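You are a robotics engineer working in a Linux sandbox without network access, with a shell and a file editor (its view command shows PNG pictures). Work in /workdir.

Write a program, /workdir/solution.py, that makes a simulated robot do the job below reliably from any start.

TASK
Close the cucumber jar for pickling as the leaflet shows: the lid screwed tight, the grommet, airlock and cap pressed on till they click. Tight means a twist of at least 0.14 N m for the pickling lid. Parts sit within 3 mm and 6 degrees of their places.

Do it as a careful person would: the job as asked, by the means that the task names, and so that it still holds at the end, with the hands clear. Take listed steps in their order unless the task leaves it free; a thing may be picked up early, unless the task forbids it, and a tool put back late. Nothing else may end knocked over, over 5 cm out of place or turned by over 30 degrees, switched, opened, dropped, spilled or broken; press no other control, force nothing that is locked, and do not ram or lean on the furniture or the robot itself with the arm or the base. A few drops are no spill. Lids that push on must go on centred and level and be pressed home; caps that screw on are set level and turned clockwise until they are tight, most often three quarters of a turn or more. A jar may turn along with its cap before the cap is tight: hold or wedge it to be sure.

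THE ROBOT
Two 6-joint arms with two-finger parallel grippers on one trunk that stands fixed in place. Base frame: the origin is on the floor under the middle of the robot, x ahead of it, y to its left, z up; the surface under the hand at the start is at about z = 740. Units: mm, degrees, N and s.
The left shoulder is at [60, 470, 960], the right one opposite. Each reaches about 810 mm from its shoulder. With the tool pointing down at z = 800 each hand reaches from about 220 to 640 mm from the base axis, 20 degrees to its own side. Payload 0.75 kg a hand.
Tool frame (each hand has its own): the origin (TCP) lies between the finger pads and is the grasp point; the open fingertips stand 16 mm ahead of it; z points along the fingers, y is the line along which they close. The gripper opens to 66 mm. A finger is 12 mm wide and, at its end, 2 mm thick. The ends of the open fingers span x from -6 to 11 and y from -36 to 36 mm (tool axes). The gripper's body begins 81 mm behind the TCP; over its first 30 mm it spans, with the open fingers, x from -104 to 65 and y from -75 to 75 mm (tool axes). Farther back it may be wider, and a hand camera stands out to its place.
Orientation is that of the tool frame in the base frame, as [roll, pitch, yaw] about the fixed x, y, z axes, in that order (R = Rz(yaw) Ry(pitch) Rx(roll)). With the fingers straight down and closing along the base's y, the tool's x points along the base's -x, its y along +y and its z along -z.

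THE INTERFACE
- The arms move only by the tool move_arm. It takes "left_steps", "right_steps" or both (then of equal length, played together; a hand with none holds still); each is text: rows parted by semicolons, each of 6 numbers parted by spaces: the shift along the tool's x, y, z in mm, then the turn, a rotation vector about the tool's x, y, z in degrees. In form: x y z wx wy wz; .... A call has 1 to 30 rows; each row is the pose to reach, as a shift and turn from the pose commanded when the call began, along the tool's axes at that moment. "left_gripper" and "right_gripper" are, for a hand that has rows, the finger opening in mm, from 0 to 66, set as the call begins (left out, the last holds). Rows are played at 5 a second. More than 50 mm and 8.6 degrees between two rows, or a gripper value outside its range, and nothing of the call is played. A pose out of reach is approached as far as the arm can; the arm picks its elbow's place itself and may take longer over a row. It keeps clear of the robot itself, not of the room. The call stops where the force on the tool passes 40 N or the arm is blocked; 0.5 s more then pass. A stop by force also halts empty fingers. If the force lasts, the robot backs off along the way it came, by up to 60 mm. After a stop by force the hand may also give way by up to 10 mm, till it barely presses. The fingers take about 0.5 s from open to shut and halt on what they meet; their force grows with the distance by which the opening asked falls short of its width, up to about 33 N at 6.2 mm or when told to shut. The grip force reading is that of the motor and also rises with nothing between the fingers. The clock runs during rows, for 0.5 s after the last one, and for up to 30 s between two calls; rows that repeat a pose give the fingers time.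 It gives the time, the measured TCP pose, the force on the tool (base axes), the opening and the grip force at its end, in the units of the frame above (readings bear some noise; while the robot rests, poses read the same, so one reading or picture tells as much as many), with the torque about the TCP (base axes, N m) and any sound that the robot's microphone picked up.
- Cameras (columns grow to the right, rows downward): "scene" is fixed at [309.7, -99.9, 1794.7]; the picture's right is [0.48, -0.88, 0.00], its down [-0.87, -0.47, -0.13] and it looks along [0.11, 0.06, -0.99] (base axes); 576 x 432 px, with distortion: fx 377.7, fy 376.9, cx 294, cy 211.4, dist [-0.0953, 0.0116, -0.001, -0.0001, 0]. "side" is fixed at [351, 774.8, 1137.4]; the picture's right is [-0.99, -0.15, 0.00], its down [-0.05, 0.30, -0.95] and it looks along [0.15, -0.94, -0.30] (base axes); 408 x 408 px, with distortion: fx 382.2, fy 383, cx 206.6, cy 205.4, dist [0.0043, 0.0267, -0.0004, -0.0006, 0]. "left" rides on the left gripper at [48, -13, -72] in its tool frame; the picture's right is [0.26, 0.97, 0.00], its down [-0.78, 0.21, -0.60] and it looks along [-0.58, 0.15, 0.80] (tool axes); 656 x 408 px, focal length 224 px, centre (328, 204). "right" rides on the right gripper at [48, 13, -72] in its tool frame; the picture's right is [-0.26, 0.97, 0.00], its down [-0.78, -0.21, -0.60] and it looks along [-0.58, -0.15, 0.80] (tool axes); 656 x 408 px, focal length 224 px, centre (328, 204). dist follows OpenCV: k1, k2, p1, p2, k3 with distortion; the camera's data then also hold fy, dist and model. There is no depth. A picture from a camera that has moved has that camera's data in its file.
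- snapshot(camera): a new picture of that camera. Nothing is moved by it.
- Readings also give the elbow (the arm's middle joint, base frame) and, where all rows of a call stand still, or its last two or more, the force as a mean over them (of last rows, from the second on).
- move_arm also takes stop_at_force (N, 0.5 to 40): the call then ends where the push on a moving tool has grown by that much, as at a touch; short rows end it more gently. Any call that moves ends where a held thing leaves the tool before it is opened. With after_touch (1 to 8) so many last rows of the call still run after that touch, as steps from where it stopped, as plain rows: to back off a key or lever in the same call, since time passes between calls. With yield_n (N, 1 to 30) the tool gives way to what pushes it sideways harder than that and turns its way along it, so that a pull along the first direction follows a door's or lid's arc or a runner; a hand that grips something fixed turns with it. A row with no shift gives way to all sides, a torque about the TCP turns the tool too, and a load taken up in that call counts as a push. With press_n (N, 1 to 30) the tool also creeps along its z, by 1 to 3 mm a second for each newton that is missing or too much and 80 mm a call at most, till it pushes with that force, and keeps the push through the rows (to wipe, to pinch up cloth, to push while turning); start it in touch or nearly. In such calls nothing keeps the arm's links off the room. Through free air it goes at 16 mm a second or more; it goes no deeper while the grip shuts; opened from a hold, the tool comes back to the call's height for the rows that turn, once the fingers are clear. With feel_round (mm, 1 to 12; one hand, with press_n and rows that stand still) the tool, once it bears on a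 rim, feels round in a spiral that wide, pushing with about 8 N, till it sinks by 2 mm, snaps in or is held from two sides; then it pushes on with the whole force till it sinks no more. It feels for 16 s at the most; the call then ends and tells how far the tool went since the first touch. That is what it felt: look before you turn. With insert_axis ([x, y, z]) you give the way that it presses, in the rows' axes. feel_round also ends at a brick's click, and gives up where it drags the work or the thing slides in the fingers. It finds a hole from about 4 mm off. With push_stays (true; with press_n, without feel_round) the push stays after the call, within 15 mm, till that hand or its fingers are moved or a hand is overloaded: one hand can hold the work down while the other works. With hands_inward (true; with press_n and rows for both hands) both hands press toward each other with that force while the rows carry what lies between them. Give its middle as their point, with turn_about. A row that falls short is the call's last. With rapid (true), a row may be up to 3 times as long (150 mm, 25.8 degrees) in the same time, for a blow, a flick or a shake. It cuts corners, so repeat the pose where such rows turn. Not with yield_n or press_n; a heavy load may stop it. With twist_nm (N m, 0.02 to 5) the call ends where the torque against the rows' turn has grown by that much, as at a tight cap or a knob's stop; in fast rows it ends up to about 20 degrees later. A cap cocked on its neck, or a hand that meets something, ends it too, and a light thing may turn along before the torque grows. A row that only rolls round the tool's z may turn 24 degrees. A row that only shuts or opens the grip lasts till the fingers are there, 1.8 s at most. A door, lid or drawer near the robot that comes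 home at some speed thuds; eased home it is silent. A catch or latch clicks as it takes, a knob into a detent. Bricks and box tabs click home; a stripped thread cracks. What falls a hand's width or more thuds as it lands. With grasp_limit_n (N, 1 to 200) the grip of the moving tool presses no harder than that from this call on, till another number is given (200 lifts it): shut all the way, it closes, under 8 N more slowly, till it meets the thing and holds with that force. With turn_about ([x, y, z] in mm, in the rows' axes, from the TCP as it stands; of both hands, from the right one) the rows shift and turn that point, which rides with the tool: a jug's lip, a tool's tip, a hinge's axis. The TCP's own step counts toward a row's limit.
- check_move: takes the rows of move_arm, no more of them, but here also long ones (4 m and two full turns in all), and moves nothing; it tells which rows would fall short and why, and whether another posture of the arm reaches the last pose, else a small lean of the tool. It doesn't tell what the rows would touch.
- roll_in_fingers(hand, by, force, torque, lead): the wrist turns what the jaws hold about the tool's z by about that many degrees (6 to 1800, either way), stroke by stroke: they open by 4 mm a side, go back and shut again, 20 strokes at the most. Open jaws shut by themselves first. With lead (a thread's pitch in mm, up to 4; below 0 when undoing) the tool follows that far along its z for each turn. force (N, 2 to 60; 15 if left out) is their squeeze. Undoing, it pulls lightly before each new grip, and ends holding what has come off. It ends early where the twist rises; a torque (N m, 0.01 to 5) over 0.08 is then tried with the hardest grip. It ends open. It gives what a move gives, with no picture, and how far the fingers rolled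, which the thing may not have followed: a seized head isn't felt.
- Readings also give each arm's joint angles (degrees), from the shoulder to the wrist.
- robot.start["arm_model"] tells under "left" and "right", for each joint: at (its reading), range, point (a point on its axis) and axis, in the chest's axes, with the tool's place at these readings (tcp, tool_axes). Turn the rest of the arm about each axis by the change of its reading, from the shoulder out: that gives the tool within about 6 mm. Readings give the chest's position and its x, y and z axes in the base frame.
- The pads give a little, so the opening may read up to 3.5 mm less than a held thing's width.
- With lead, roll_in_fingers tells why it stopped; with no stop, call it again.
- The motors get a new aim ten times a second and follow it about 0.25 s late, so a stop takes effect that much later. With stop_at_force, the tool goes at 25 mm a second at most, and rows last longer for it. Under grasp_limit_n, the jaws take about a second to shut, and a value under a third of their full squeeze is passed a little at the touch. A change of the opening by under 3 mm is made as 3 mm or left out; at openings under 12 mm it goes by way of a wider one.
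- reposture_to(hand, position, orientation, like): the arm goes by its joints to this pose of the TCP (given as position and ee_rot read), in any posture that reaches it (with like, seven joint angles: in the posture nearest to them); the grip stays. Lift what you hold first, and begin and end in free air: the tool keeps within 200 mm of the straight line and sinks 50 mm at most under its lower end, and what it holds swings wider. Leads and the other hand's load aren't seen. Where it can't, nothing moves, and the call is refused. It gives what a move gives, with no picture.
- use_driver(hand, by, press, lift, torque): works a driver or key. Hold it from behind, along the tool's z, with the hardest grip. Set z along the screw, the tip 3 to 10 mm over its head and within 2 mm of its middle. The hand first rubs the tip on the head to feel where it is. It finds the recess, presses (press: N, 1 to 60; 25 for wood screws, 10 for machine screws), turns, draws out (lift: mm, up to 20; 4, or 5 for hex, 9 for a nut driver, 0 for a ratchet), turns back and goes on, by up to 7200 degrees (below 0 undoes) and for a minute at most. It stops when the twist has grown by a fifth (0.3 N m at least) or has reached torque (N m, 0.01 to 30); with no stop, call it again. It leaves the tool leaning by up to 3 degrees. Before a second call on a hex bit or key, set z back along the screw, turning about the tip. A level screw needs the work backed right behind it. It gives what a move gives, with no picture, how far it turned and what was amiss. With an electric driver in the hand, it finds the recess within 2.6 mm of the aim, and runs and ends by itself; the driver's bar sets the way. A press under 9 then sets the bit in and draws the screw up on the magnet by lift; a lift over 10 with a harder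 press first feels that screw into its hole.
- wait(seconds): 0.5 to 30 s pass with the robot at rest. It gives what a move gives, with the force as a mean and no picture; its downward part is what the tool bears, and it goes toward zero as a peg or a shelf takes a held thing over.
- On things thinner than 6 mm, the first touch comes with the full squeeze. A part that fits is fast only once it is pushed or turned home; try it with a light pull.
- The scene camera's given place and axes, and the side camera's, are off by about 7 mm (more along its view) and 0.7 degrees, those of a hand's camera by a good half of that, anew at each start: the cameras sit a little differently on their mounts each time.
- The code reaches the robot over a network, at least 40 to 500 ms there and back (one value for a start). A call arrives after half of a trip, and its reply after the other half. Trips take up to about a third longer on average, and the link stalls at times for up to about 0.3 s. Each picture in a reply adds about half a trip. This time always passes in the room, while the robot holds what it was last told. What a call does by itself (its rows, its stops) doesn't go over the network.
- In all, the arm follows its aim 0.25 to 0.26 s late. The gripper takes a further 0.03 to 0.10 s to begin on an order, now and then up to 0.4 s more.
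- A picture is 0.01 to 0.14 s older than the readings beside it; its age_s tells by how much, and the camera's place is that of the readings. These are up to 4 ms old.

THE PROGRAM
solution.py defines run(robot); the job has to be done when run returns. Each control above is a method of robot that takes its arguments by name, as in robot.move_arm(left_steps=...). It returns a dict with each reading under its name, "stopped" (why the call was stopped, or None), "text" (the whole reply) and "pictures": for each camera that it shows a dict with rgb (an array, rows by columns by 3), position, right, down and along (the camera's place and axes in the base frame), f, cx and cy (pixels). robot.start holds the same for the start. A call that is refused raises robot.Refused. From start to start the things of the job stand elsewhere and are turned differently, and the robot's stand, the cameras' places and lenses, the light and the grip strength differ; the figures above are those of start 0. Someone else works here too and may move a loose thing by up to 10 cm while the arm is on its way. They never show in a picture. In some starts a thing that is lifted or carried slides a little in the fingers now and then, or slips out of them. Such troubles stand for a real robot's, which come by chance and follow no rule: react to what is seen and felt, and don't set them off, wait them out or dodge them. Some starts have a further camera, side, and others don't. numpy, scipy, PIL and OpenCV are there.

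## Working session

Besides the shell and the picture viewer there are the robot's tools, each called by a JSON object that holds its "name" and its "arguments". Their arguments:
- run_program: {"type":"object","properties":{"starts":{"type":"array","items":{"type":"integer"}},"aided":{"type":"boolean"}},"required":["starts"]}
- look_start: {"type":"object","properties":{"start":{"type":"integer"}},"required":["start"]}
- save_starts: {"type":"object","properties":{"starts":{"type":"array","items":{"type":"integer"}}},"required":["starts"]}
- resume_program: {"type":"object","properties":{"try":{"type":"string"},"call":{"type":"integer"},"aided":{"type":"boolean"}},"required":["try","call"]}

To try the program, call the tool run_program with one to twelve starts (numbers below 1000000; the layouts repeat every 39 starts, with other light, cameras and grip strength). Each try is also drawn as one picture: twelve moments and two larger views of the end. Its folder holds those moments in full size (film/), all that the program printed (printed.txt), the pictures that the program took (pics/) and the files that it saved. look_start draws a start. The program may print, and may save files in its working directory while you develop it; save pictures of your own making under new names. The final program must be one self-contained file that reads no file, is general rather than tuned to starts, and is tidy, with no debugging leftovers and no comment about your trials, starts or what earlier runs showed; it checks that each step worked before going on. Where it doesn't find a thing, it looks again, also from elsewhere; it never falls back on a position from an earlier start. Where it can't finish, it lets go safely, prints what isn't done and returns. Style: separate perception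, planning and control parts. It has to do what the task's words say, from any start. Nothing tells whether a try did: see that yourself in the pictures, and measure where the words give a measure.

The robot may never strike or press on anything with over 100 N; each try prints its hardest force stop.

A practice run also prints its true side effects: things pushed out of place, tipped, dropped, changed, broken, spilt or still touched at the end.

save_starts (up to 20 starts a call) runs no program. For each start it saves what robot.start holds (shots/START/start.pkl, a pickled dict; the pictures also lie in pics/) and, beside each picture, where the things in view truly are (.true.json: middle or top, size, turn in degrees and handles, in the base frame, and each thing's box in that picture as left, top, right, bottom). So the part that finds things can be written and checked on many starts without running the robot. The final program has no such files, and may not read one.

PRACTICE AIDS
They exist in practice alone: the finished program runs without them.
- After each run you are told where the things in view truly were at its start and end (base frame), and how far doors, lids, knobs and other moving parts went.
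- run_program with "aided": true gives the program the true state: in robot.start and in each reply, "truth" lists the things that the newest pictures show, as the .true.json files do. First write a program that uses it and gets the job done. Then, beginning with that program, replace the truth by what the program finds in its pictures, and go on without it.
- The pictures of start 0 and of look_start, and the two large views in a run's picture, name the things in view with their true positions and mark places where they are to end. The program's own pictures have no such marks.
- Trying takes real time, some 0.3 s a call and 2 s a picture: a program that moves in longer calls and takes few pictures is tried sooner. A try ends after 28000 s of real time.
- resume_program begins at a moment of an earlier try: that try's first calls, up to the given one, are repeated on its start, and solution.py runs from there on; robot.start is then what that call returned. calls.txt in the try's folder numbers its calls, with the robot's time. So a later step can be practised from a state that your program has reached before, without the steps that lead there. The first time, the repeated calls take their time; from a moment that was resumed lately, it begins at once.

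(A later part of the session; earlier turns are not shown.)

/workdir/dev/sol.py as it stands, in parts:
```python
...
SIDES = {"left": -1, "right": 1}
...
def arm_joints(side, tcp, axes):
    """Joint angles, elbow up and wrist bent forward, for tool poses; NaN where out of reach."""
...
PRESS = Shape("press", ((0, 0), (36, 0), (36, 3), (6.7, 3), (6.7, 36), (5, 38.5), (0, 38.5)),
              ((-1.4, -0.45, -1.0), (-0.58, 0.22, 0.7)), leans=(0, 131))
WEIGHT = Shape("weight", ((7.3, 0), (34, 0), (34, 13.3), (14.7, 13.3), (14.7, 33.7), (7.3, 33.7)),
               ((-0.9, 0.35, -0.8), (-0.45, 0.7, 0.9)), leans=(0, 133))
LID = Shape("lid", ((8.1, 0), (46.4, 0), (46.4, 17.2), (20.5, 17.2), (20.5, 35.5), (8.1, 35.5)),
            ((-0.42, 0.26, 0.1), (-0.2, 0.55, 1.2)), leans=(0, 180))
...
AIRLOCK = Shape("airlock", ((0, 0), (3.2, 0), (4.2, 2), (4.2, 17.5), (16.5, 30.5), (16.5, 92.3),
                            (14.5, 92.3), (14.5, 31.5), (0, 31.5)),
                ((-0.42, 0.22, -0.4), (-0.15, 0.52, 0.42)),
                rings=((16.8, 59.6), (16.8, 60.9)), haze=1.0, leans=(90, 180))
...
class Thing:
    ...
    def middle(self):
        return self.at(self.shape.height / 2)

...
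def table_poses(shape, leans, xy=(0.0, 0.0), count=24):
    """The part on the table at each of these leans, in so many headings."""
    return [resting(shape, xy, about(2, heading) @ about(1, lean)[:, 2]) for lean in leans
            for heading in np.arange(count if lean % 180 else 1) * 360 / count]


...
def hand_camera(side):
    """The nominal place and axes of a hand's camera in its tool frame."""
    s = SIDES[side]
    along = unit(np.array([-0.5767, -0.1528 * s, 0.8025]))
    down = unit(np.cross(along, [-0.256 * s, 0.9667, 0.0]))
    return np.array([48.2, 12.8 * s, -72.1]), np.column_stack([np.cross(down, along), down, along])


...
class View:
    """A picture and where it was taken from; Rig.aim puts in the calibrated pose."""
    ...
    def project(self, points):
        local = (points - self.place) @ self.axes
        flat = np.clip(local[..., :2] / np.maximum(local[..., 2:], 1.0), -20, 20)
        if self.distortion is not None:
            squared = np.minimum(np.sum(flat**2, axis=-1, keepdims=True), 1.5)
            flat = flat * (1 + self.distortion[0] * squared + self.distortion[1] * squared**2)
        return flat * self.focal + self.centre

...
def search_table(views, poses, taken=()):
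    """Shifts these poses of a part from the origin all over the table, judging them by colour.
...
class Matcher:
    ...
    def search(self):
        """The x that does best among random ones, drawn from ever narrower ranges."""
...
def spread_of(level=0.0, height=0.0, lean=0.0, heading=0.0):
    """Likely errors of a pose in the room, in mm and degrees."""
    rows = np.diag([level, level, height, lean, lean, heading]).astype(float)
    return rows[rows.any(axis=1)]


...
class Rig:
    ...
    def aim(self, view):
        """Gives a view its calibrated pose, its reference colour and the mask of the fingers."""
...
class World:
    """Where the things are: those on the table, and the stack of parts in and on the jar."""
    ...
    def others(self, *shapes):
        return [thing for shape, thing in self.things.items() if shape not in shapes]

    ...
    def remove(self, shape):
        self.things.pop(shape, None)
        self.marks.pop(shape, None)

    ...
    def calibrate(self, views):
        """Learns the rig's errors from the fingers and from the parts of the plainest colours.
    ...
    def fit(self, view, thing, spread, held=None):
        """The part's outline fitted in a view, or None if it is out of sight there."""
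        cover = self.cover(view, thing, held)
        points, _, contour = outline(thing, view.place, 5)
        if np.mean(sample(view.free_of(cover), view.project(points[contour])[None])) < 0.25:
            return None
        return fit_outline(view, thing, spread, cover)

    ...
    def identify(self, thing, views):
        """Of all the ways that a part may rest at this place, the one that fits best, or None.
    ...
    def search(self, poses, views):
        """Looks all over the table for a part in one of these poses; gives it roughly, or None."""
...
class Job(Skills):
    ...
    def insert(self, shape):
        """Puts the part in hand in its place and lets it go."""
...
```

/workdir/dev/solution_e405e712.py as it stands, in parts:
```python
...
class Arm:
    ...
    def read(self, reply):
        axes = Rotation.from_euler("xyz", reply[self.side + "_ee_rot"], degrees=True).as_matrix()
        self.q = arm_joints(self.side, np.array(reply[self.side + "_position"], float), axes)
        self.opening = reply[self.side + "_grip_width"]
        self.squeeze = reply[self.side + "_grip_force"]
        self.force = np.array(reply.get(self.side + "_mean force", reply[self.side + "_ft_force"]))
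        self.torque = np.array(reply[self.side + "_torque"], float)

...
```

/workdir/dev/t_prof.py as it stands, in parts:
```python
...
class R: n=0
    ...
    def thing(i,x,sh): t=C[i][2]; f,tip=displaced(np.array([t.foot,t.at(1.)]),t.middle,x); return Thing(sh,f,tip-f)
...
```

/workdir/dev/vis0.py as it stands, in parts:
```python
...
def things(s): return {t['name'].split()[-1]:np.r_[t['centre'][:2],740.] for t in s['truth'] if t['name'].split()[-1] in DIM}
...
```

View /workdir/v/m211.png

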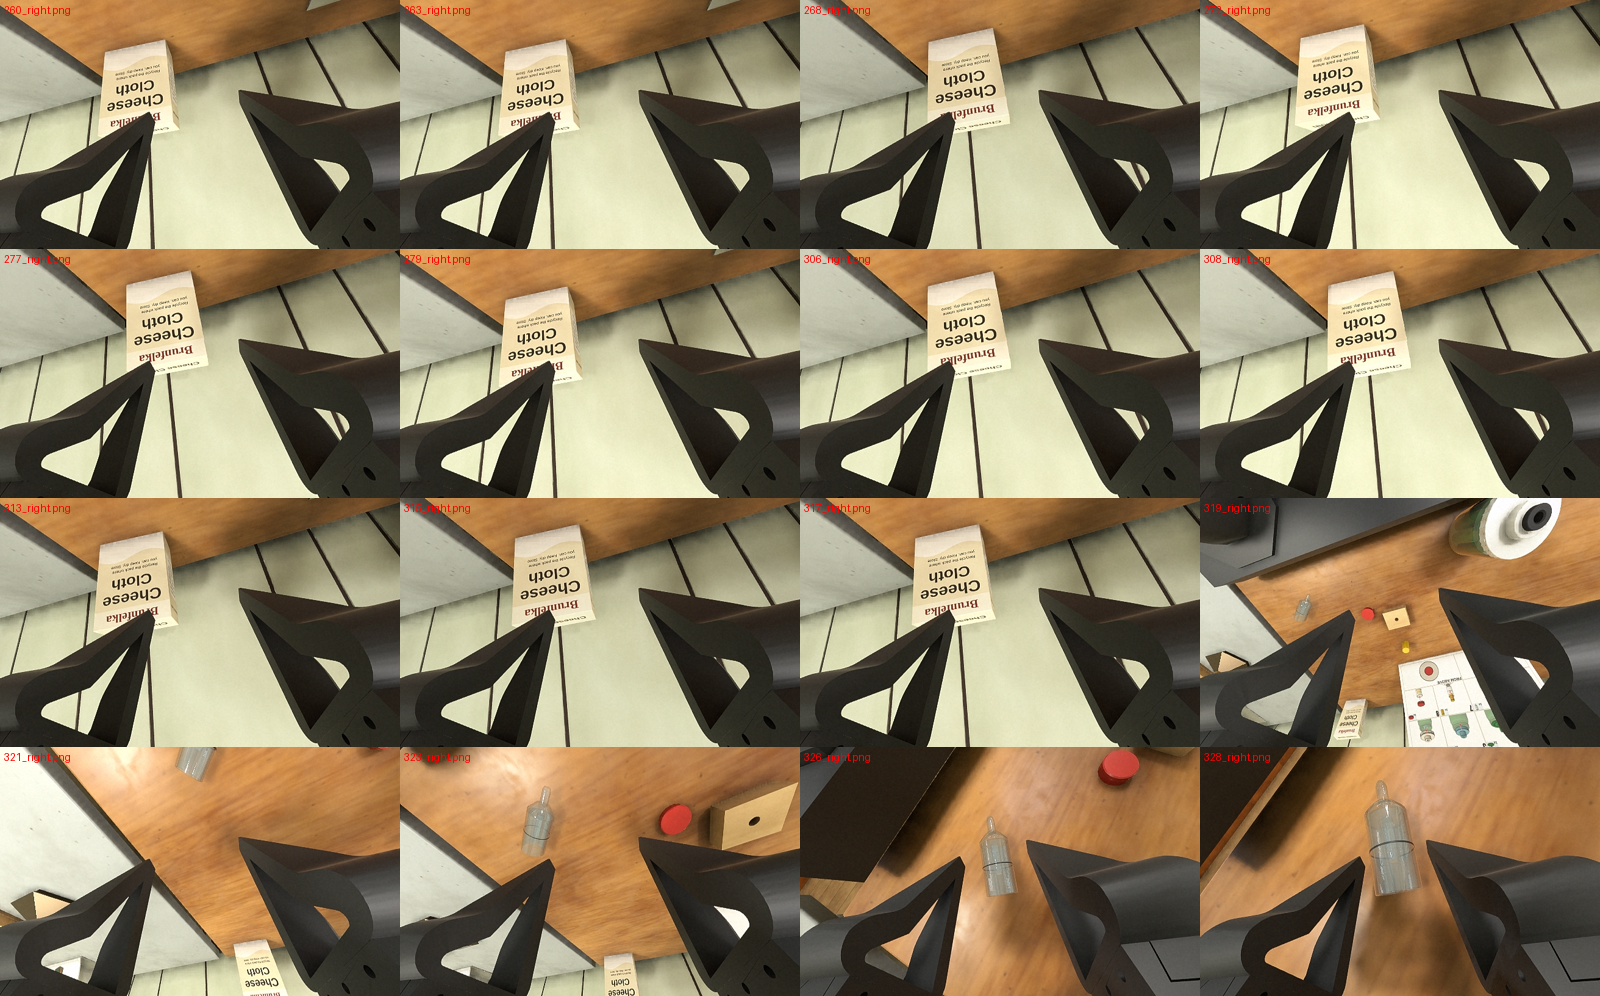

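```bash
cd /workdir && cat dev/src/25_world.py
```

```text
LEAFLET_HEIGHT, LEAFLET_DEPTH, LEAFLET_LEAN = 268.0, 200.0, np.radians(28.0)


@dataclass(frozen=True)
class Obstacle:
    """A thing with flat faces: a point, the faces' outward normals and their distances from it."""
    origin: np.ndarray
    normals: tuple
    offsets: tuple

    def distance(self, points):
        return np.max((points - self.origin) @ np.transpose(self.normals) - self.offsets, axis=-1)


def level_grid(xs, ys, z):
    return np.stack(np.meshgrid(xs, ys, [z]), axis=-1)[:, :, 0]


def largest_patch(grid, mask):
    """The points of a grid in the largest patch of its mask, specks and cracks ignored."""
    mask = cv2.morphologyEx(mask.astype(np.uint8), cv2.MORPH_OPEN, np.ones((3, 3)))
    mask = cv2.morphologyEx(mask, cv2.MORPH_CLOSE, np.ones((5, 5)))
    count, labels = cv2.connectedComponents(mask)
    return max((grid[labels == label] for label in range(1, count)), key=len, default=[])


def find_leaflet(view, things):
    """The leaflet, which stands like a tent, from the straight line of its foot; or None."""
    grid = level_grid(np.arange(380.0, 900, 4), np.arange(-520.0, 520, 4), TABLE_Z)
    white = sample(view.likeness(WHITE_COLOUR) * view.free_of(things), view.project(grid))
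    cells = largest_patch(grid, white > 0.3)
    if len(cells) < 400:
        return None

    def front(away):
        return cells[cells @ away < np.percentile(cells @ away, 0.3) + 20]

    away = max(about(2, np.arange(-40.0, 41))[:, :, 0], key=lambda way: len(front(way)))
    across = np.cross(UP, away)
    low, high = np.percentile(front(away) @ across, [0, 100])
    foot = away * np.min(front(away) @ away) + across * (low + high) / 2 + TABLE_Z * UP
    face, half = UP * np.sin(LEAFLET_LEAN) - away * np.cos(LEAFLET_LEAN), max((high - low) / 2, 210)
    return Obstacle(foot, (face, away, across, -across, UP),
                    (0, LEAFLET_DEPTH, half, half, LEAFLET_HEIGHT))


def find_block(views, things):
    """The wooden block, from the rectangle of its top; or None."""
    block, score = search_table(views, [resting(BLOCK)], things)
    if score < 0.3:
        return None
    span = np.arange(-80.0, 80, 1.5)
    grid = block.foot + level_grid(span, span, BLOCK.height)
    seen = np.array([sample(view.free_of(things), view.project(grid)) for view in views])
    alike = np.array([sample(view.likeness(BLOCK.colour), view.project(grid)) for view in views])
    share = np.sum(seen * alike, axis=0) / (seen.sum(axis=0) + 0.1)
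    cells = largest_patch(grid, share >= 0.6 * np.percentile(share, 90))
    middle, sides, angle = cv2.minAreaRect(cells[:, :2].astype(np.float32))
    x, y, _ = about(2, angle).T
    return Obstacle(np.r_[middle, TABLE_Z], (x, -x, y, -y, UP),
                    (*np.repeat(sides, 2) / 2 + 1, BLOCK.height))


class World:
    """Where the things are: those on the table, and the stack of parts in and on the jar."""

    GUIDES = (PRESS, WEIGHT, LID, FLOAT, CAP)

    def __init__(self):
        self.rig = Rig()
        self.things, self.marks, self.stack, self.obstacles = {}, {}, [JAR], []
        self.hands = list(SIDES)   # those whose cameras can be worked by

    def others(self, *shapes):
        return [thing for shape, thing in self.things.items() if shape not in shapes]

    def put(self, thing):
        """Records a new pose; earlier sightings of the part no longer tell where it is."""
        self.things[thing.shape] = thing
        self.marks.pop(thing.shape, None)

    def remove(self, shape):
        self.things.pop(shape, None)
        self.marks.pop(shape, None)

    @property
    def anchor(self):
        """The part of the stack that shows best where the jar stands."""
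        return next(shape for shape in (LID, WEIGHT, PRESS, JAR) if shape in self.stack)

    def move_stack(self, anchor):
        """Records a new pose of the anchor; the rest of the stack follows it over the table."""
        shift = (anchor.foot - self.things.get(anchor.shape, anchor).foot) * LEVEL
        for shape in self.stack:
            self.put(anchor if shape is anchor.shape else self.things[shape].moved(shift))

    def calibrate(self, views):
        """Learns the rig's errors from the fingers and from the parts of the plainest colours.

        Tells whether enough of these parts were in sight.
        """
        rig = self.rig
        rig.forget()
        self.things, self.marks = {}, {}
        for camera in self.hands + ["scene"]:
            rig.wood[camera] = wood_tone(taken_by(camera, views))
        for side in self.hands:
            rig.learn_mount(taken_by(side, views))
        for view in views:
            rig.aim(view)
        for shape in self.GUIDES:
            found = [(view, *search_table([view], [resting(shape)])) for view in views]
            found = [each for each in found if each[2] > 0.45]
            if len(found) < 2:
                continue
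            middles = np.array([thing.middle for _, thing, _ in found])
            votes = np.exp(-(np.linalg.norm(middles - middles[:, None], axis=2) / 80)**2)
            votes = max(votes * [score**2 for _, _, score in found], key=np.sum)
            self.things[shape] = resting(shape, votes @ middles / votes.sum())
            self.marks[shape] = rig.add_landmark(self.things[shape].middle)
            for (view, thing, _), vote in zip(found, votes):
                if vote > 0.05:
                    rig.add_sighting(view, self.marks[shape], thing)
        if len(self.marks) < 3:
            return False
        self.adjust(views, (20, 8, 3))
        for doubt in (4.0, 1.5):
            rig.sightings = []
            for view in views:
                self.sight(view, self.marks, doubt)
            self.adjust(views)
        return True

    def adjust(self, views, scales=(2.5,)):
        self.rig.adjust(scales)
        for shape, mark in self.marks.items():
            thing = self.things[shape]
            self.things[shape] = thing.moved(self.rig.landmarks[mark] - thing.middle)
        for view in views:
            self.rig.aim(view)

    def over_jar(self, thing):
        return JAR in self.things and level_length(thing.middle - self.things[JAR].foot) < 45

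    def cover(self, view, thing, held=None):
        """The things that may hide part of this one in a view."""
        def nearer(other):
            if self.over_jar(thing) and self.over_jar(other):
                return order.index(other.shape) > order.index(thing.shape)
            return (np.linalg.norm((other.middle - view.place)[:2])
                    < np.linalg.norm((thing.middle - view.place)[:2]))

        order = (JAR,) + PARTS
        cover = [other for other in self.others(thing.shape) if nearer(other)]
        return cover + ([held.carried(*self.rig.tool(view.camera, view.q))] if held else [])

    def fit(self, view, thing, spread, held=None):
        """The part's outline fitted in a view, or None if it is out of sight there."""
        cover = self.cover(view, thing, held)
        points, _, contour = outline(thing, view.place, 5)
        if np.mean(sample(view.free_of(cover), view.project(points[contour])[None])) < 0.25:
            return None
        return fit_outline(view, thing, spread, cover)

    def fit_either_way(self, views, thing, spread, trust=0.0):
        """Fits in the views that show the part; a lying one is also tried end for end."""
        guesses = [(thing, trust)]
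        if abs(thing.axis[2]) < 0.05:
            middle = 2 * skin(thing).mean(axis=0) - thing.middle
            guesses.append((resting(thing.shape, middle, -thing.axis), 0.0))
        options = []
        for guess, merit in guesses:
            fits = {view: fit for view in views if (fit := self.fit(view, guess, spread))}
            merit += sum(fit.support**2 for fit in fits.values())
            if thing.shape is AIRLOCK:
                merit += sum(stem_contrast(view, fit.thing) for view, fit in fits.items())
            options.append((merit, list(fits.values())))
        return max(options, key=lambda option: option[0])[1]

    def sight(self, view, shapes, doubt):
        """Adds what a view shows of the landmarks to the calibration."""
        for shape in shapes:
            fit = self.fit(view, self.things[shape], spread_of(doubt, doubt))
            if fit and fit.good:
                self.rig.add_sighting(view, self.marks[shape], fit.thing, fit.information)

    def identify(self, thing, views):
        """Of all the ways that a part may rest at this place, the one that fits best, or None.

        With two views, it may also be found propped up on something else.
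        """
        def fitted(pose):
            fits = [self.fit(view, pose, spread_of(4, 1.2, 0, 6 * pose.lying)) for view in views]
            return list(filter(None, fits))

        def evidence(fits):
            return sum(map(Fit.evidence, fits))

        shape = thing.shape
        fits = max(map(fitted, table_poses(shape, shape.leans, thing.middle)), key=evidence)
        if len(views) == 2 and not (fits and min(fit.support for fit in fits) > 0.75):
            guesses = [pose.moved(rise * UP) for rise in (5, 20)
                       for pose in table_poses(shape, {25, *shape.leans}, thing.middle, 6)]
            propped = agreed_pose(views, product(guesses, [spread_of(5, 5, 10)]))
            if propped and evidence(rivals := fitted(propped)) > 1.2 * evidence(fits):
                fits = rivals
        fit = max(fits, key=Fit.evidence, default=None)
        return fit.thing if fit and fit.good else None

    def search(self, poses, views):
        """Looks all over the table for a part in one of these poses; gives it roughly, or None."""
        shape = poses[0].shape
        taken = self.others(shape, *(self.stack if shape in self.stack else ()))
        thing, score = search_table(views, poses, taken)
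        if score < 0.3:
            return None
        fits = self.fit_either_way(views, thing, spread_of(4, 0.5, 0, 8 * thing.lying))
        found = [fit.thing for fit in fits if fit.good]
        if not found:
            return self.identify(thing, views) or (thing if score > 0.5 else None)
        axis = unit(np.median([each.axis for each in found], axis=0))
        middle = np.r_[np.median([each.middle for each in found], axis=0)[:2], thing.middle[2]]
        return Thing(shape, middle - axis * shape.height / 2, axis)
```

```bash
cd /workdir && sed -n 1,430p dev/src/20_perception.py
```

```text
# =============================================================================================
# Perception: pictures, outlines and the calibration of the arms
# =============================================================================================

# Edges of a finger in the tool frame, y counted outward from its pad, and a hull round it.
FINGER_EDGES = np.array([[16.02, 16.65, -20.0], [7.99, 0.66, 18.51], [-2.04, 0.26, 17.51],
                         [-23.34, 5.92, -45.0]])
FINGER_HULL = np.vstack([FINGER_EDGES, [[18, 20, -24], [20, 34, -28], [22, 44, -45], [22, 6, -50],
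                                        [-24, 6, -75], [0, 60, -60]]])
TABLE_GRID = np.stack(np.meshgrid(np.arange(160.0, 780, 4), np.arange(-620.0, 540, 4), [0.0]),
                      axis=-1).reshape(-1, 3)


def gauss_newton(errors, start, mean, stiffness, scale, rounds=2):
    """Robust least squares with a Gaussian prior; errors(x) has one row per measurement."""
    x = np.array(start, float)
    for _ in range(rounds):
        error = errors(x)
        slope = np.stack([errors(x + 1e-3 * step) - error for step in np.eye(len(x))], -1) * 1e3
        weight = 1 / np.sqrt(1 + np.sum(error**2, axis=1, keepdims=True) / scale**2)
        slope = (slope * weight[..., None]).reshape(-1, len(x))
        information = slope.T @ slope
        x -= np.linalg.solve(information + stiffness,
                             slope.T @ (error * weight).ravel() + stiffness @ (x - mean))
    return x, information


def hand_camera(side):
    """The nominal place and axes of a hand's camera in its tool frame."""
    s = SIDES[side]
    along = unit(np.array([-0.5767, -0.1528 * s, 0.8025]))
    down = unit(np.cross(along, [-0.256 * s, 0.9667, 0.0]))
    return np.array([48.2, 12.8 * s, -72.1]), np.column_stack([np.cross(down, along), down, along])


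def both_fingers(points, opening):
    points = points + [0.0, opening / 2, 0.0]
    return np.stack([points, points * [1, -1, 1]])


def sample(image, pixels):
    grid = pixels.reshape(-1, pixels.shape[-2], 2).astype(np.float32)
    parts = [cv2.remap(image, part, None, cv2.INTER_LINEAR, borderMode=cv2.BORDER_CONSTANT)
             for part in np.array_split(grid, len(grid) // 30000 + 1)]
    return np.concatenate(parts).reshape(pixels.shape[:-1] + image.shape[2:])


class View:
    """A picture and where it was taken from; Rig.aim puts in the calibrated pose."""

    def __init__(self, camera, picture):
        self.camera = camera
        self.q = self.opening = None           # of the arm, if the camera rides on one
        self.image = cv2.GaussianBlur(picture["rgb"].astype(np.float32), (0, 0), 0.6)
        given = np.column_stack([picture["right"], picture["down"], picture["along"]])
        self.given_axes = self.axes = Rotation.from_matrix(given).as_matrix()
        self.given_place = self.place = np.array(picture["position"], float)
        self.given_focal = self.focal = np.array([picture["f"], picture.get("fy", picture["f"])])
        self.centre = np.array([picture["cx"], picture["cy"]]) - 0.5
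        self.distortion = picture.get("dist")
        self.wood, self.free, self.cache = None, None, {}

    def without_picture(self):
        view = copy(self)
        view.image, view.free, view.cache = None, None, {}
        return view

    def project(self, points):
        local = (points - self.place) @ self.axes
        flat = np.clip(local[..., :2] / np.maximum(local[..., 2:], 1.0), -20, 20)
        if self.distortion is not None:
            squared = np.minimum(np.sum(flat**2, axis=-1, keepdims=True), 1.5)
            flat = flat * (1 + self.distortion[0] * squared + self.distortion[1] * squared**2)
        return flat * self.focal + self.centre

    def pixel_size(self, point):
        return max((point - self.place) @ self.axes[:, 2], 20.0) / self.focal[0]

    def tones(self):
        red, green, blue = cv2.split(np.log(self.image + 12))
        return np.dstack([red - green, blue - green, green])

    def likeness(self, colour):
        """For each pixel, how well it fits a range of colour, from 0 to 1."""
        if colour not in self.cache:
            tones = self.tones() - self.wood
            excess = (tones - np.clip(tones, *np.float32(colour))) / np.float32([0.04, 0.05, 0.12])
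            self.cache = dict(list(self.cache.items())[-1:])
            self.cache[colour] = np.exp(-0.5 * np.einsum("ijk,ijk->ij", excess, excess))
        return self.cache[colour]

    def paint(self, mask, points):
        """Blanks the convex outline of some points in a mask."""
        if np.min((points - self.place) @ self.axes[:, 2]) > 1:
            hull = cv2.convexHull(np.round(self.project(points)).astype(np.int32))
            cv2.fillConvexPoly(mask, hull, 0)

    def free_of(self, things):
        """The mask of what neither the fingers nor these things hide."""
        mask = self.free.copy()
        for thing in things:
            rings = thing.hull(24)
            for pair in zip(rings, rings[1:]):
                self.paint(mask, np.vstack(pair))
        return cv2.erode(mask, np.ones((5, 5)), borderValue=0)

    def through_mouth(self, thing):
        """This view with everything masked but what shows in the top of a hollow thing."""
        view, outside = copy(self), np.ones_like(self.free)
        shape, angles = thing.shape, np.linspace(0, 2 * np.pi, 30)
        self.paint(outside, thing.points(shape.radius + 1, shape.height, angles))
        view.free = self.free * (1 - outside)
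        return view

    def normals(self, points, tangents):
        """Directions in the picture across lines through these points."""
        return unit(self.project(points + 0.5 * tangents) - self.project(points))[:, ::-1] * [1, -1]

    def edges(self, points, tangents, reach):
        """The edge nearest to each point, within reach pixels: its pixel, normal and strength."""
        pixels, normals = self.project(points), self.normals(points, tangents)
        along = normals[:, ::-1] * [-1, 1]
        offsets = 0.5 * np.arange(-round(2 * reach) - 2, round(2 * reach) + 3)
        line = pixels[:, None] + normals[:, None] * offsets[:, None]
        colours = sum(sample(self.image, line + k * along[:, None]) for k in (-1, 0, 1)) / 3
        slope = np.linalg.norm(colours[:, 2:] - colours[:, :-2], axis=2)
        before, here, after, offsets = slope[:, :-2], slope[:, 1:-1], slope[:, 2:], offsets[2:-2]
        peaks = (here >= before) & (here >= after) & (here > 3)
        best = np.argmax(peaks * here * np.exp(-0.5 * (offsets / reach)**2), axis=1)
        before, here, after = (a[np.arange(len(best)), best] for a in (before, here, after))
        bend = np.minimum(before - 2 * here + after, -1e-6)
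        finer = np.clip(0.25 * (before - after) / bend, -0.3, 0.3)
        found = pixels + normals * (offsets[best] + finer)[:, None]
        return found, normals, peaks.any(axis=1) * np.minimum(here / 15, 1)


def taken_by(camera, views):
    return [view for view in views if view.camera == camera]


def dazzled(views):
    """Whether one camera's pictures are too washed out to work by."""
    return np.mean([view.image.min(axis=2) > 245 for view in views]) > 0.5


def wood_tone(views):
    """The table's colour as one camera shows it; other colours are judged against it."""
    tones = np.vstack([view.tones()[::4, ::4].reshape(-1, 3) for view in views])
    woody = (np.abs(tones[:, 0] - 0.4) < 0.26) & (np.abs(tones[:, 1] + 0.55) < 0.3)
    return np.median(tones[woody], axis=0)


def outline(thing, eye, spacing):
    """Points and tangents of the edges that show from the eye, and which of them are contours."""
    shape = thing.shape
    local = (eye - thing.foot) @ frame_along(thing.axis)
    distance, facing = np.hypot(local[0], local[1]), np.arctan2(local[1], local[0])
    corners = np.array(shape.profile, float)
    runs = np.roll(corners, -1, axis=0) - corners
    normals = unit(runs[:, ::-1] * [1, -1])
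    rows = []

    def circle(radius):
        return np.linspace(0, 2 * np.pi, int(np.clip(2 * np.pi * radius / spacing, 16, 90)), False)

    for i, (radius, height) in enumerate(corners):
        if radius > 0 and not shape.clear:
            angle = circle(radius)
            first, second = (n[0] * (distance * np.cos(angle) - radius) + n[1] * (local[2] - height)
                             > 0 for n in (normals[i - 1], normals[i]))
            shows = first | second if runs[i] @ normals[i - 1] < 0 else first & second
            contour = (first ^ second)[shows]
            rows += [(radius, height, a, 0, 0, c) for a, c in zip(angle[shows], contour)]
        if normals[i, 0] > 0.3:
            taper = normals[i, 1] / normals[i, 0]
            cosine = (radius - taper * (local[2] - height)) / max(distance, 1e-6)
            count = int(min(np.linalg.norm(runs[i]) / spacing, 30)) if abs(cosine) < 1 else 0
            flank = [corners[i] + runs[i] * (k + 0.5) / count for k in range(count)]
            rows += [(*point, sign * np.arccos(cosine), *runs[i], 1)
                     for point in flank for sign in (-1, 1)]
    for radius, height in shape.rings:
        rows += [(radius, height, a, 0, 0, 1) for a in circle(radius)]
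    radius, height, angle, outward, upward, contour = np.array(rows, float).T
    angle = angle + facing
    points = thing.points(radius, height, angle)
    onward = thing.points(radius + 1e-3 * outward, height + 1e-3 * upward,
                          angle + 1e-3 * ((outward == 0) & (upward == 0)))
    shows = np.ones(len(points), bool) if shape.clear else ~hides(thing, points, eye)
    return points[shows], unit(onward - points)[shows], contour[shows] > 0


def hides(thing, points, eye):
    """Whether the thing itself lies between each of its points and the eye."""
    shape = thing.shape
    section = np.zeros((int(shape.height * 4) + 9, int(shape.radius * 4) + 9), np.float32)
    cv2.fillPoly(section, [np.round(np.array(shape.profile) * 4 + [0, 4]).astype(np.int32)], 1)
    steps = np.arange(1, np.hypot(shape.height, 2 * shape.radius), 1.2)[:, None]
    rays = (points - thing.foot)[:, None] + unit(eye - points)[:, None] * steps
    height = rays @ thing.axis
    radius = np.sqrt(np.maximum(np.sum(rays**2, axis=-1) - height**2, 0))
    inside = sample(cv2.erode(section, np.ones((3, 3))), np.stack([radius, height + 1], -1) * 4)
    return inside.max(axis=1) > 0.5


def skin(thing):
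    """Points spread evenly just inside the part's surface."""
    corners = np.array(thing.shape.profile, float)
    area = np.linalg.norm(np.diff(corners, axis=0), axis=1) * (corners[1:, 0] + corners[:-1, 0])
    share = np.r_[0, np.cumsum(area + 1e-6)] / area.sum()
    where = (np.arange(40) + 0.5) / 40
    radius, height = (np.interp(where, share, column) for column in corners.T)
    return thing.points(0.85 * radius, height, 2.4 * np.arange(40))


def surround(thing):
    """A level ring of points a little outside the part."""
    hull = thing.hull().reshape(-1, 3) - thing.middle
    angle = np.linspace(0, 2 * np.pi, 20, endpoint=False)
    ways = np.column_stack([np.cos(angle), np.sin(angle), 0 * angle])
    support = hull[np.argmax(hull @ ways.T, axis=0)] * [1, 1, 0]
    return thing.middle + support + ways * (7 + 0.3 * np.ptp(hull[:, 2]))


def table_scores(view, thing, shifts):
    """How well the part, shifted over the table, fits the colours of a view; NaN where unseen."""
    def mean(points, *colours):
        pixels = view.project(points + shifts[:, None])
        free = sample(view.free, pixels)
        total = np.where(free.mean(axis=1) > 0.6, free.sum(axis=1), np.nan)
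        return [np.sum(free * sample(view.likeness(c), pixels), axis=1) / total for c in colours]

    inside, = mean(skin(thing), thing.shape.colour)
    alike, wood = mean(surround(thing), thing.shape.colour, WOOD_COLOUR)
    return inside * np.minimum(wood / 0.45, 1) - alike


def search_table(views, poses, taken=()):
    """Shifts these poses of a part from the origin all over the table, judging them by colour.

    Gives the best pose and its mean score in the views.
    """
    start, shape = poses[0], poses[0].shape
    votes, voters = np.zeros((2, len(TABLE_GRID)))
    for view in views:
        pixels = view.project(start.middle + TABLE_GRID)[:, None]
        width = int(shape.radius / view.pixel_size(np.array([400, 0, TABLE_Z]))) // 2 * 2 + 3
        patches = cv2.blur(view.likeness(shape.colour), (min(width, 31),) * 2)
        near_wood = cv2.blur(view.likeness(WOOD_COLOUR), (min(4 * width, 99),) * 2) > 0.15
        votes += sample(patches * near_wood * view.free, pixels)[:, 0]
        voters += sample(view.free, pixels)[:, 0]
    hopeful = votes > 0.25 * voters + 0.03 * len(views)
    for other in taken:
        hopeful &= np.linalg.norm((TABLE_GRID - other.middle)[:, :2], axis=1) > other.shape.radius
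    shifts = TABLE_GRID[hopeful]
    best = (None, 0.0)
    for thing in poses if len(shifts) else ():
        scores = np.array([table_scores(view, thing, shifts) for view in views])
        scores = np.nansum(scores, axis=0) / (np.isfinite(scores).sum(axis=0) + 0.1 * len(views))
        if scores.max() > best[1]:
            best = (thing.moved(shifts[np.argmax(scores)]), scores.max())
    return best


@dataclass(frozen=True)
class Fit:
    """A part's pose as one view shows it."""
    thing: Thing
    support: float             # share of the visible contour that lies on an edge
    visible: float             # share of the contour that is in sight
    length: int                # how many points of the contour are in sight
    colour: float              # share of what is in sight that has the part's colour
    surprise: float            # the squared distance from the guess, in likely errors
    information: np.ndarray    # of the middle's place, from the edges alone

    @property
    def good(self):
        return self.support > 0.55 and self.support * self.visible > 0.2 and self.colour > 0.3

    def evidence(self):
        """Grows with the edges that this pose explains, for telling unlike poses apart."""
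        return (self.support - 0.42) * self.length

    def merit(self):
        return self.good + self.support + 0.3 * self.colour - 0.005 * self.surprise


def displaced(points, middle, moves):
    """Points shifted and turned about a middle, by one move (mm, degrees) or each of many."""
    turns = np.swapaxes(turn(moves[..., 3:]), -1, -2)
    return middle + moves[..., None, :3] + (points - middle) @ turns


class Matcher:
    """Matches a part's outline to a view.

    Each row of spread is one likely error of the guess; x tells how much there is of each.
    """

    def __init__(self, view, guess, spread, cover):
        self.view, self.guess, self.spread = view, guess, spread
        self.free = view.free_of(cover)
        self.pixel = view.pixel_size(guess.middle)
        self.colour = view.likeness(guess.shape.colour)

    def posed(self, x):
        guess = self.guess
        foot, tip = displaced(np.array([guess.foot, guess.at(1.0)]), guess.middle, x @ self.spread)
        return Thing(guess.shape, foot, tip - foot)

    def mean_in_sight(self, values, pixels):
        seen = sample(self.free, pixels)
        return np.sum(seen * values, axis=1) / (seen.sum(axis=1) + 5)

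    def merits(self, thing, moves, reach):
        """For each move, how much the picture changes across the contour, within reach pixels."""
        view = self.view
        points, tangents, contour = outline(thing, view.place, max(3 * self.pixel, 2))
        points, tangents = points[contour], tangents[contour]
        across = reach * view.normals(points, tangents)
        pixels = view.project(displaced(points, thing.middle, moves))

        def change(image):
            return sample(image, pixels + across) - sample(image, pixels - across)

        merit = np.minimum(np.linalg.norm(change(view.image), axis=-1) / (10 + 8 * reach), 1)
        if not thing.shape.clear:
            merit += np.abs(change(self.colour))
        body = view.project(displaced(skin(thing), thing.middle, moves))
        return (self.mean_in_sight(merit, pixels)
                + min(reach / 3, 1) * self.mean_in_sight(sample(self.colour, body), body))

    def search(self):
        """The x that does best among random ones, drawn from ever narrower ranges."""
        x, random = np.zeros(len(self.spread)), np.random.default_rng(0)
        doubt = np.linalg.norm(self.spread[:, :3], axis=1).max() / self.pixel
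        breadth, lengths = 1.5, np.linspace(0, 1, 300)[:, None]**0.5
        for reach in [r for r in (12, 6, 3, 1.5) if r < 0.7 * doubt] + [0.8, 0.8]:
            steps = random.normal(size=(300, len(x))) * lengths * breadth
            merit = self.merits(self.posed(x), steps @ self.spread, reach)
            merit -= 0.005 * np.sum((x + steps)**2, axis=1)
            x = x + steps[np.argsort(merit)[-3:]].mean(axis=0)
            breadth = min(0.6 * breadth, 2 * reach / doubt)
        return x

    def refine(self, x):
        """The fit that comes of drawing the outline from x to the edges nearest to it."""
        view, shape = self.view, self.guess.shape
        for reach in (1, 1) if shape.clear else (2.5, 1.5, 1.5):
            thing = self.posed(x)
            points, tangents, contour = outline(thing, view.place, 2.5 * self.pixel)
            sight = sample(self.free, view.project(points)[None])[0] > 0.9
            found, normals, strength = view.edges(points, tangents, reach)
            weight = sight * strength * np.where(contour, 1, 0.5)
            weight *= 3 / np.sqrt(max(weight.sum() / 25, 1))
            scale = weight.max() + 1e-6

            def errors(move):
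                miss = view.project(displaced(points, thing.middle, move)) - found
                return (weight * np.sum(miss * normals, axis=1))[:, None]

            step, _ = gauss_newton(lambda change: errors(change @ self.spread), 0 * x, -x,
                                   np.eye(len(x)), 0.3 * reach * scale)
            x = x + step
        _, information = gauss_newton(errors, step @ self.spread, 0, np.eye(6), 0.5 * scale, 1)
        thing = self.posed(x)
        return Fit(thing, *self.support(thing), self.tint(thing), x @ x, information[:3, :3])

    def tint(self, thing):
        """The share in the part's colour of its body, or of its top if a clear wall pales it."""
        points = skin(thing)
        pixels = self.view.project(points[np.argsort(-points[:, 2])])[None]
        seen, alike = sample(self.free, pixels)[0], sample(self.colour, pixels)[0]
        return max(seen[:n] @ alike[:n] / max(seen[:n].sum(), 3) for n in (8, len(points)))

    def support(self, thing):
        """The share of the contour in sight that lies on an edge, and how much is in sight."""
        points, tangents, contour = outline(thing, self.view.place, 2.5 * self.pixel)
        points, tangents = points[contour], tangents[contour]
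        pixels, slack = self.view.project(points), max(0.9, thing.shape.haze / self.pixel)
        sight = sample(self.free, pixels[None])[0] > 0.9
        found, _, strength = self.view.edges(points, tangents, slack + 0.6)
        close = np.linalg.norm(found - pixels, axis=1) < slack
        borne_out = np.sum(sight * close * np.minimum(2 * strength, 1))
        return borne_out / max(sight.sum(), 8), sight.mean(), sight.sum()


def fit_outline(view, guess, spread, cover=()):
    """The better of two fits: the one nearest to the guess, and the one that a search finds."""
    matcher = Matcher(view, guess, spread, cover)
    return max(map(matcher.refine, (np.zeros(len(spread)), matcher.search())), key=Fit.merit)


def agreed_pose(views, starts):
    """The pose that two views both bear out best, or None; each start is a guess and a spread."""
    options = []
    for (guess, spread), (first, second) in product(starts, (views, views[::-1])):
        fit = fit_outline(first, guess, spread)
        if fit.good:
            check = fit_outline(second, fit.thing, spread_of(1, 1.2, 1.5))
            if check.good and fit.support + check.support > 1.4:
                options.append((fit.merit() + check.merit(), check.thing))
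    return max(options, key=lambda option: option[0], default=(0, None))[1]


def stem_contrast(view, airlock):
    """How much bluer the picture is on the airlock's stem than beside it; 0 if out of sight."""
    stem = airlock.at(np.arange(3.0, 18, 2)[:, None])
    across = 10 * unit(np.cross(airlock.axis, airlock.foot - view.place))
    pixels = view.project(np.array([stem, stem + across, stem - across]))
    red, _, blue = np.moveaxis(np.log(sample(view.image, pixels) + 12), -1, 0)
    on, *beside = np.mean(blue - red, axis=1)
    return (on - max(beside)) * (sample(view.free, pixels).min() > 0.5)


def spread_of(level=0.0, height=0.0, lean=0.0, heading=0.0):
    """Likely errors of a pose in the room, in mm and degrees."""
    rows = np.diag([level, level, height, lean, lean, heading]).astype(float)
    return rows[rows.any(axis=1)]


def spread_in_grip(thing, pinch, closing, doubt):
    """Likely errors of a held part's pose: it sinks between the pads, and swivels about them."""
    level = unit(np.cross(closing, UP))
    ways = np.array([np.cross(closing, level), level, closing])
    turns = ways * np.array([[0.5], [0.5], [1.5 * doubt]])
    shifts = ways * np.array([[doubt], [0.3 + 0.25 * doubt], [0.3]])
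    return np.block([[shifts, 0 * ways],
                     [np.cross(np.radians(turns), thing.middle - pinch), turns]])
```

```bash
cd /workdir && cat > dev/pics.py <<'E'
"""Offline views from the pictures of any run (also clean ones)."""
import sys,glob,json,numpy as np
sys.path.insert(0,'/workdir/dev')
from PIL import Image
import sol
from sol import *
def view_of(f,opening=65.9):
    j=json.load(open(f[:-4]+'.json')); j['rgb']=np.array(Image.open(f).convert('RGB')); cam=f[:-4].split('_')[-1]
    v=View(cam,j); v.n=int(f.split('/')[-1][:3])
    if cam in SIDES:
        p,a=hand_camera(cam); axes=v.given_axes@a.T
        v.q=arm_joints(cam,v.given_place-axes@p,axes); v.opening=opening
    return v
def load(run):
    fs={int(f.split('/')[-1][:3]):f for f in sorted(glob.glob(f'/workdir/runs/{run}/pics/*.png')) if '/000_' not in f}
    views=[view_of(fs[n]) for n in sorted(fs)[:11]]
    w=World(); assert w.calibrate(views)
    return w,views,(lambda n,o=65.9:w.rig.aim(view_of(fs[n],o))),fs
E
cp dev/sol.py /tmp/sol_before.py; cmp dev/sol.py solution.py; cat dev/build.py; cat > /tmp/t1.py <<'E'
import sys; sys.path.insert(0,'/workdir/dev')
from pics import *
np.set_printoptions(precision=1,suppress=True)
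w,views,V,fs=load('054_start211')
print({s.name:t.middle.round() for s,t in w.things.items()})
for s in (PRESS,WEIGHT,LID): w.remove(s)
poses=table_poses(AIRLOCK,AIRLOCK.leans)
for ns in ([258],[260],[268],[277],[317],[317,319]):
    vs=[V(n) for n in ns]
    t,sc=search_table(vs,poses,w.others())
    print(ns,t and (t.middle,t.axis),round(sc,2))
    r=w.search(poses,vs); print('   search',r and (r.middle,r.axis))
    if r and ns==[258]:
        for pair in ((260,263),(268,270)):
            c=[V(n) for n in pair]; i=w.identify(r,c); print('   ident',i and (i.middle,i.axis))
            if i:
                for v in c:
                    f=w.fit(v,i,spread_of(1,1,0,1)); print('      ',f and (round(f.support,2),round(f.visible,2),f.length,round(f.colour,2),v.project(f.thing.middle)))
E
python3 /tmp/t1.py
```

```text
"""build.py [extra.py ...]: concatenates dev/src/*.py (+ dev extras) into solution.py; always writes dev/sol.py (clean)."""
import sys,glob
src='\n\n'.join(open(f).read().rstrip('\n')+'\n' for f in sorted(glob.glob('dev/src/*.py')))
open('dev/sol.py','w').write(src)
if sys.argv[1:]!=['lib']:
    for e in sys.argv[1:]: src+='\n\n'+open('dev/'+e).read()
    open('solution.py','w').write(src); compile(src,'solution.py','exec')
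print(len(src.splitlines()),'lines')
{'press': array([ 303., -181.,  759.]), 'weight': array([373., 171., 757.]), 'lid': array([491., -97., 758.]), 'float': array([ 510., -251.,  761.]), 'cap': array([ 363., -333.,  746.])}
[258] (array([ 768. , -564. ,  756.5]), array([0.3, 1. , 0. ])) 0.76
   search (array([ 771.2, -565.4,  758.1]), array([-0.1, -1. ,  0. ]))
   ident (array([ 776.5, -562.7,  755.9]), array([-0.1, -1. ,  0. ]))
       (np.float64(0.62), np.float64(1.0), np.int64(154), np.float32(0.98), array([232.1,  92.7]))
       (np.float64(0.61), np.float64(1.0), np.int64(154), np.float32(0.98), array([233.1,  91.9]))
   ident (array([ 777. , -565. ,  754.8]), array([-0.1, -1. ,  0. ]))
       (np.float64(0.59), np.float64(1.0), np.int64(158), np.float32(0.99), array([272. ,  76.6]))
       (np.float64(0.56), np.float64(1.0), np.int64(158), np.float32(0.84), array([231.6,  75.6]))
[260] (array([ 772. , -564. ,  756.5]), array([0.3, 1. , 0. ])) 0.72
   search (array([ 777.9, -546. ,  756.5]), array([-0.1, -1. ,  0. ]))
[268] (array([ 772. , -564. ,  756.5]), array([0.3, 1. , 0. ])) 0.7
   search (array([ 776. , -564.9,  756.5]), array([0.1, 1. , 0. ]))
[277] (array([ 772. , -564. ,  756.5]), array([0.3, 1. , 0. ])) 0.69
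   search (array([ 775.5, -564.8,  758.6]), array([0.1, 1. , 0. ]))
[317] (array([ 776. , -568. ,  756.5]), array([0.3, 1. , 0. ])) 0.72
   search (array([ 775.4, -564.5,  758.1]), array([0.1, 1. , 0. ]))
[317, 319] (array([ 292. , -516. ,  756.5]), array([-0.5,  0.9,  0. ])) 0.74
   search (array([ 284.8, -504.3,  756.5]), array([ 0.6, -0.8,  0. ]))
```

```bash
cd /workdir && cat > dev/t_false.py <<'E'
"""For each run: support of the close views that identify() took, from the debug logs; and false candidates in all views."""
import sys,re,glob,collections,numpy as np
S=collections.defaultdict(list)
for f in sorted(glob.glob('/workdir/runs/0[345]*/log.txt')):
    L=open(f).read().splitlines()
    for i,l in enumerate(L):
        if ' PICK ' in l:
            name=l.split('PICK')[1].split()[0]
            for m in L[i+1:i+14]:
                g=re.search(r'fit p\d+ %s ([\d.]+)/([\d.]+)/([\d.]+)'%name,m)
                if g and 'BAD' not in m: S[name].append(float(g.group(1))); break
for k,v in S.items(): print(k,len(v),np.percentile(v,[0,2,5,10,25,50]).round(2))
E
python3 dev/t_false.py; grep -h IDENT runs/0[345]*/log.txt | awk '{print $4}' | sort | uniq -c; grep -c IDENT runs/0[345]*/log.txt | grep -v ':0' | wc -l; grep -H "IDENT.*None" runs/0[345]*/log.txt | cut -c1-100 | head -30; nproc; free -g | head -2
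```

```text
press 98 [0.7  0.74 0.79 0.82 0.88 0.91]
weight 112 [0.77 0.8  0.83 0.84 0.87 0.89]
lid 100 [0.57 0.71 0.74 0.79 0.85 0.88]
grommet 90 [0.87 0.88 0.88 0.9  0.92 0.94]
airlock 101 [0.73 0.77 0.8  0.82 0.87 0.89]
float 79 [0.83 0.86 0.9  0.91 0.95 0.99]
cap 87 [0.76 0.78 0.81 0.83 0.88 0.93]
     13 airlock
      5 cap
    118 grommet
      3 jar
     13 lid
     11 press
     18 weight
37
runs/036_start47/log.txt:205 290.5 IDENT grommet 2 None
runs/038_start61/log.txt:201 327.6 IDENT grommet 2 None
runs/038_start61/log.txt:203 339.1 IDENT grommet 3 None
runs/038_start64/log.txt:136 168.8 IDENT lid 2 None
runs/039_start61/log.txt:210 341.4 IDENT grommet 1 None
runs/039_start61/log.txt:214 350.8 IDENT grommet 2 None
runs/040_start45/log.txt:245 399.0 IDENT grommet 2 None
runs/040_start45/log.txt:251 424.6 IDENT grommet 2 None
runs/040_start45/log.txt:257 452.9 IDENT grommet 2 None
runs/040_start45/log.txt:263 479.8 IDENT grommet 2 None
runs/040_start45/log.txt:274 545.6 IDENT grommet 1 None
runs/040_start45/log.txt:288 607.6 IDENT grommet 2 None
runs/040_start45/log.txt:290 623.5 IDENT grommet 2 None
runs/040_start45/log.txt:294 639.2 IDENT grommet 2 None
runs/040_start45/log.txt:296 654.5 IDENT grommet 3 None
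runs/040_start45/log.txt:300 666.5 IDENT grommet 2 None
runs/040_start45/log.txt:302 682.9 IDENT grommet 4 None
runs/040_start45/log.txt:306 694.1 IDENT grommet 2 None
runs/040_start45/log.txt:308 710.7 IDENT grommet 5 None
runs/040_start45/log.txt:312 726.1 IDENT grommet 2 None
runs/040_start45/log.txt:324 777.9 IDENT grommet 1 None
runs/040_start45/log.txt:328 785.6 IDENT grommet 2 None
runs/040_start45/log.txt:334 813.3 IDENT grommet 2 None
runs/040_start45/log.txt:340 836.1 IDENT grommet 2 None
runs/040_start45/log.txt:346 862.3 IDENT grommet 2 None
runs/040_start45/log.txt:352 883.9 IDENT grommet 2 None
runs/040_start45/log.txt:358 907.5 IDENT grommet 2 None
runs/040_start45/log.txt:372 967.4 IDENT grommet 1 None
runs/040_start45/log.txt:376 974.8 IDENT grommet 2 None
runs/040_start45/log.txt:378 990.7 IDENT grommet 2 None
2
               total        used        free      shared  buff/cache   available
Mem:               3           0           2           0           0           3
```

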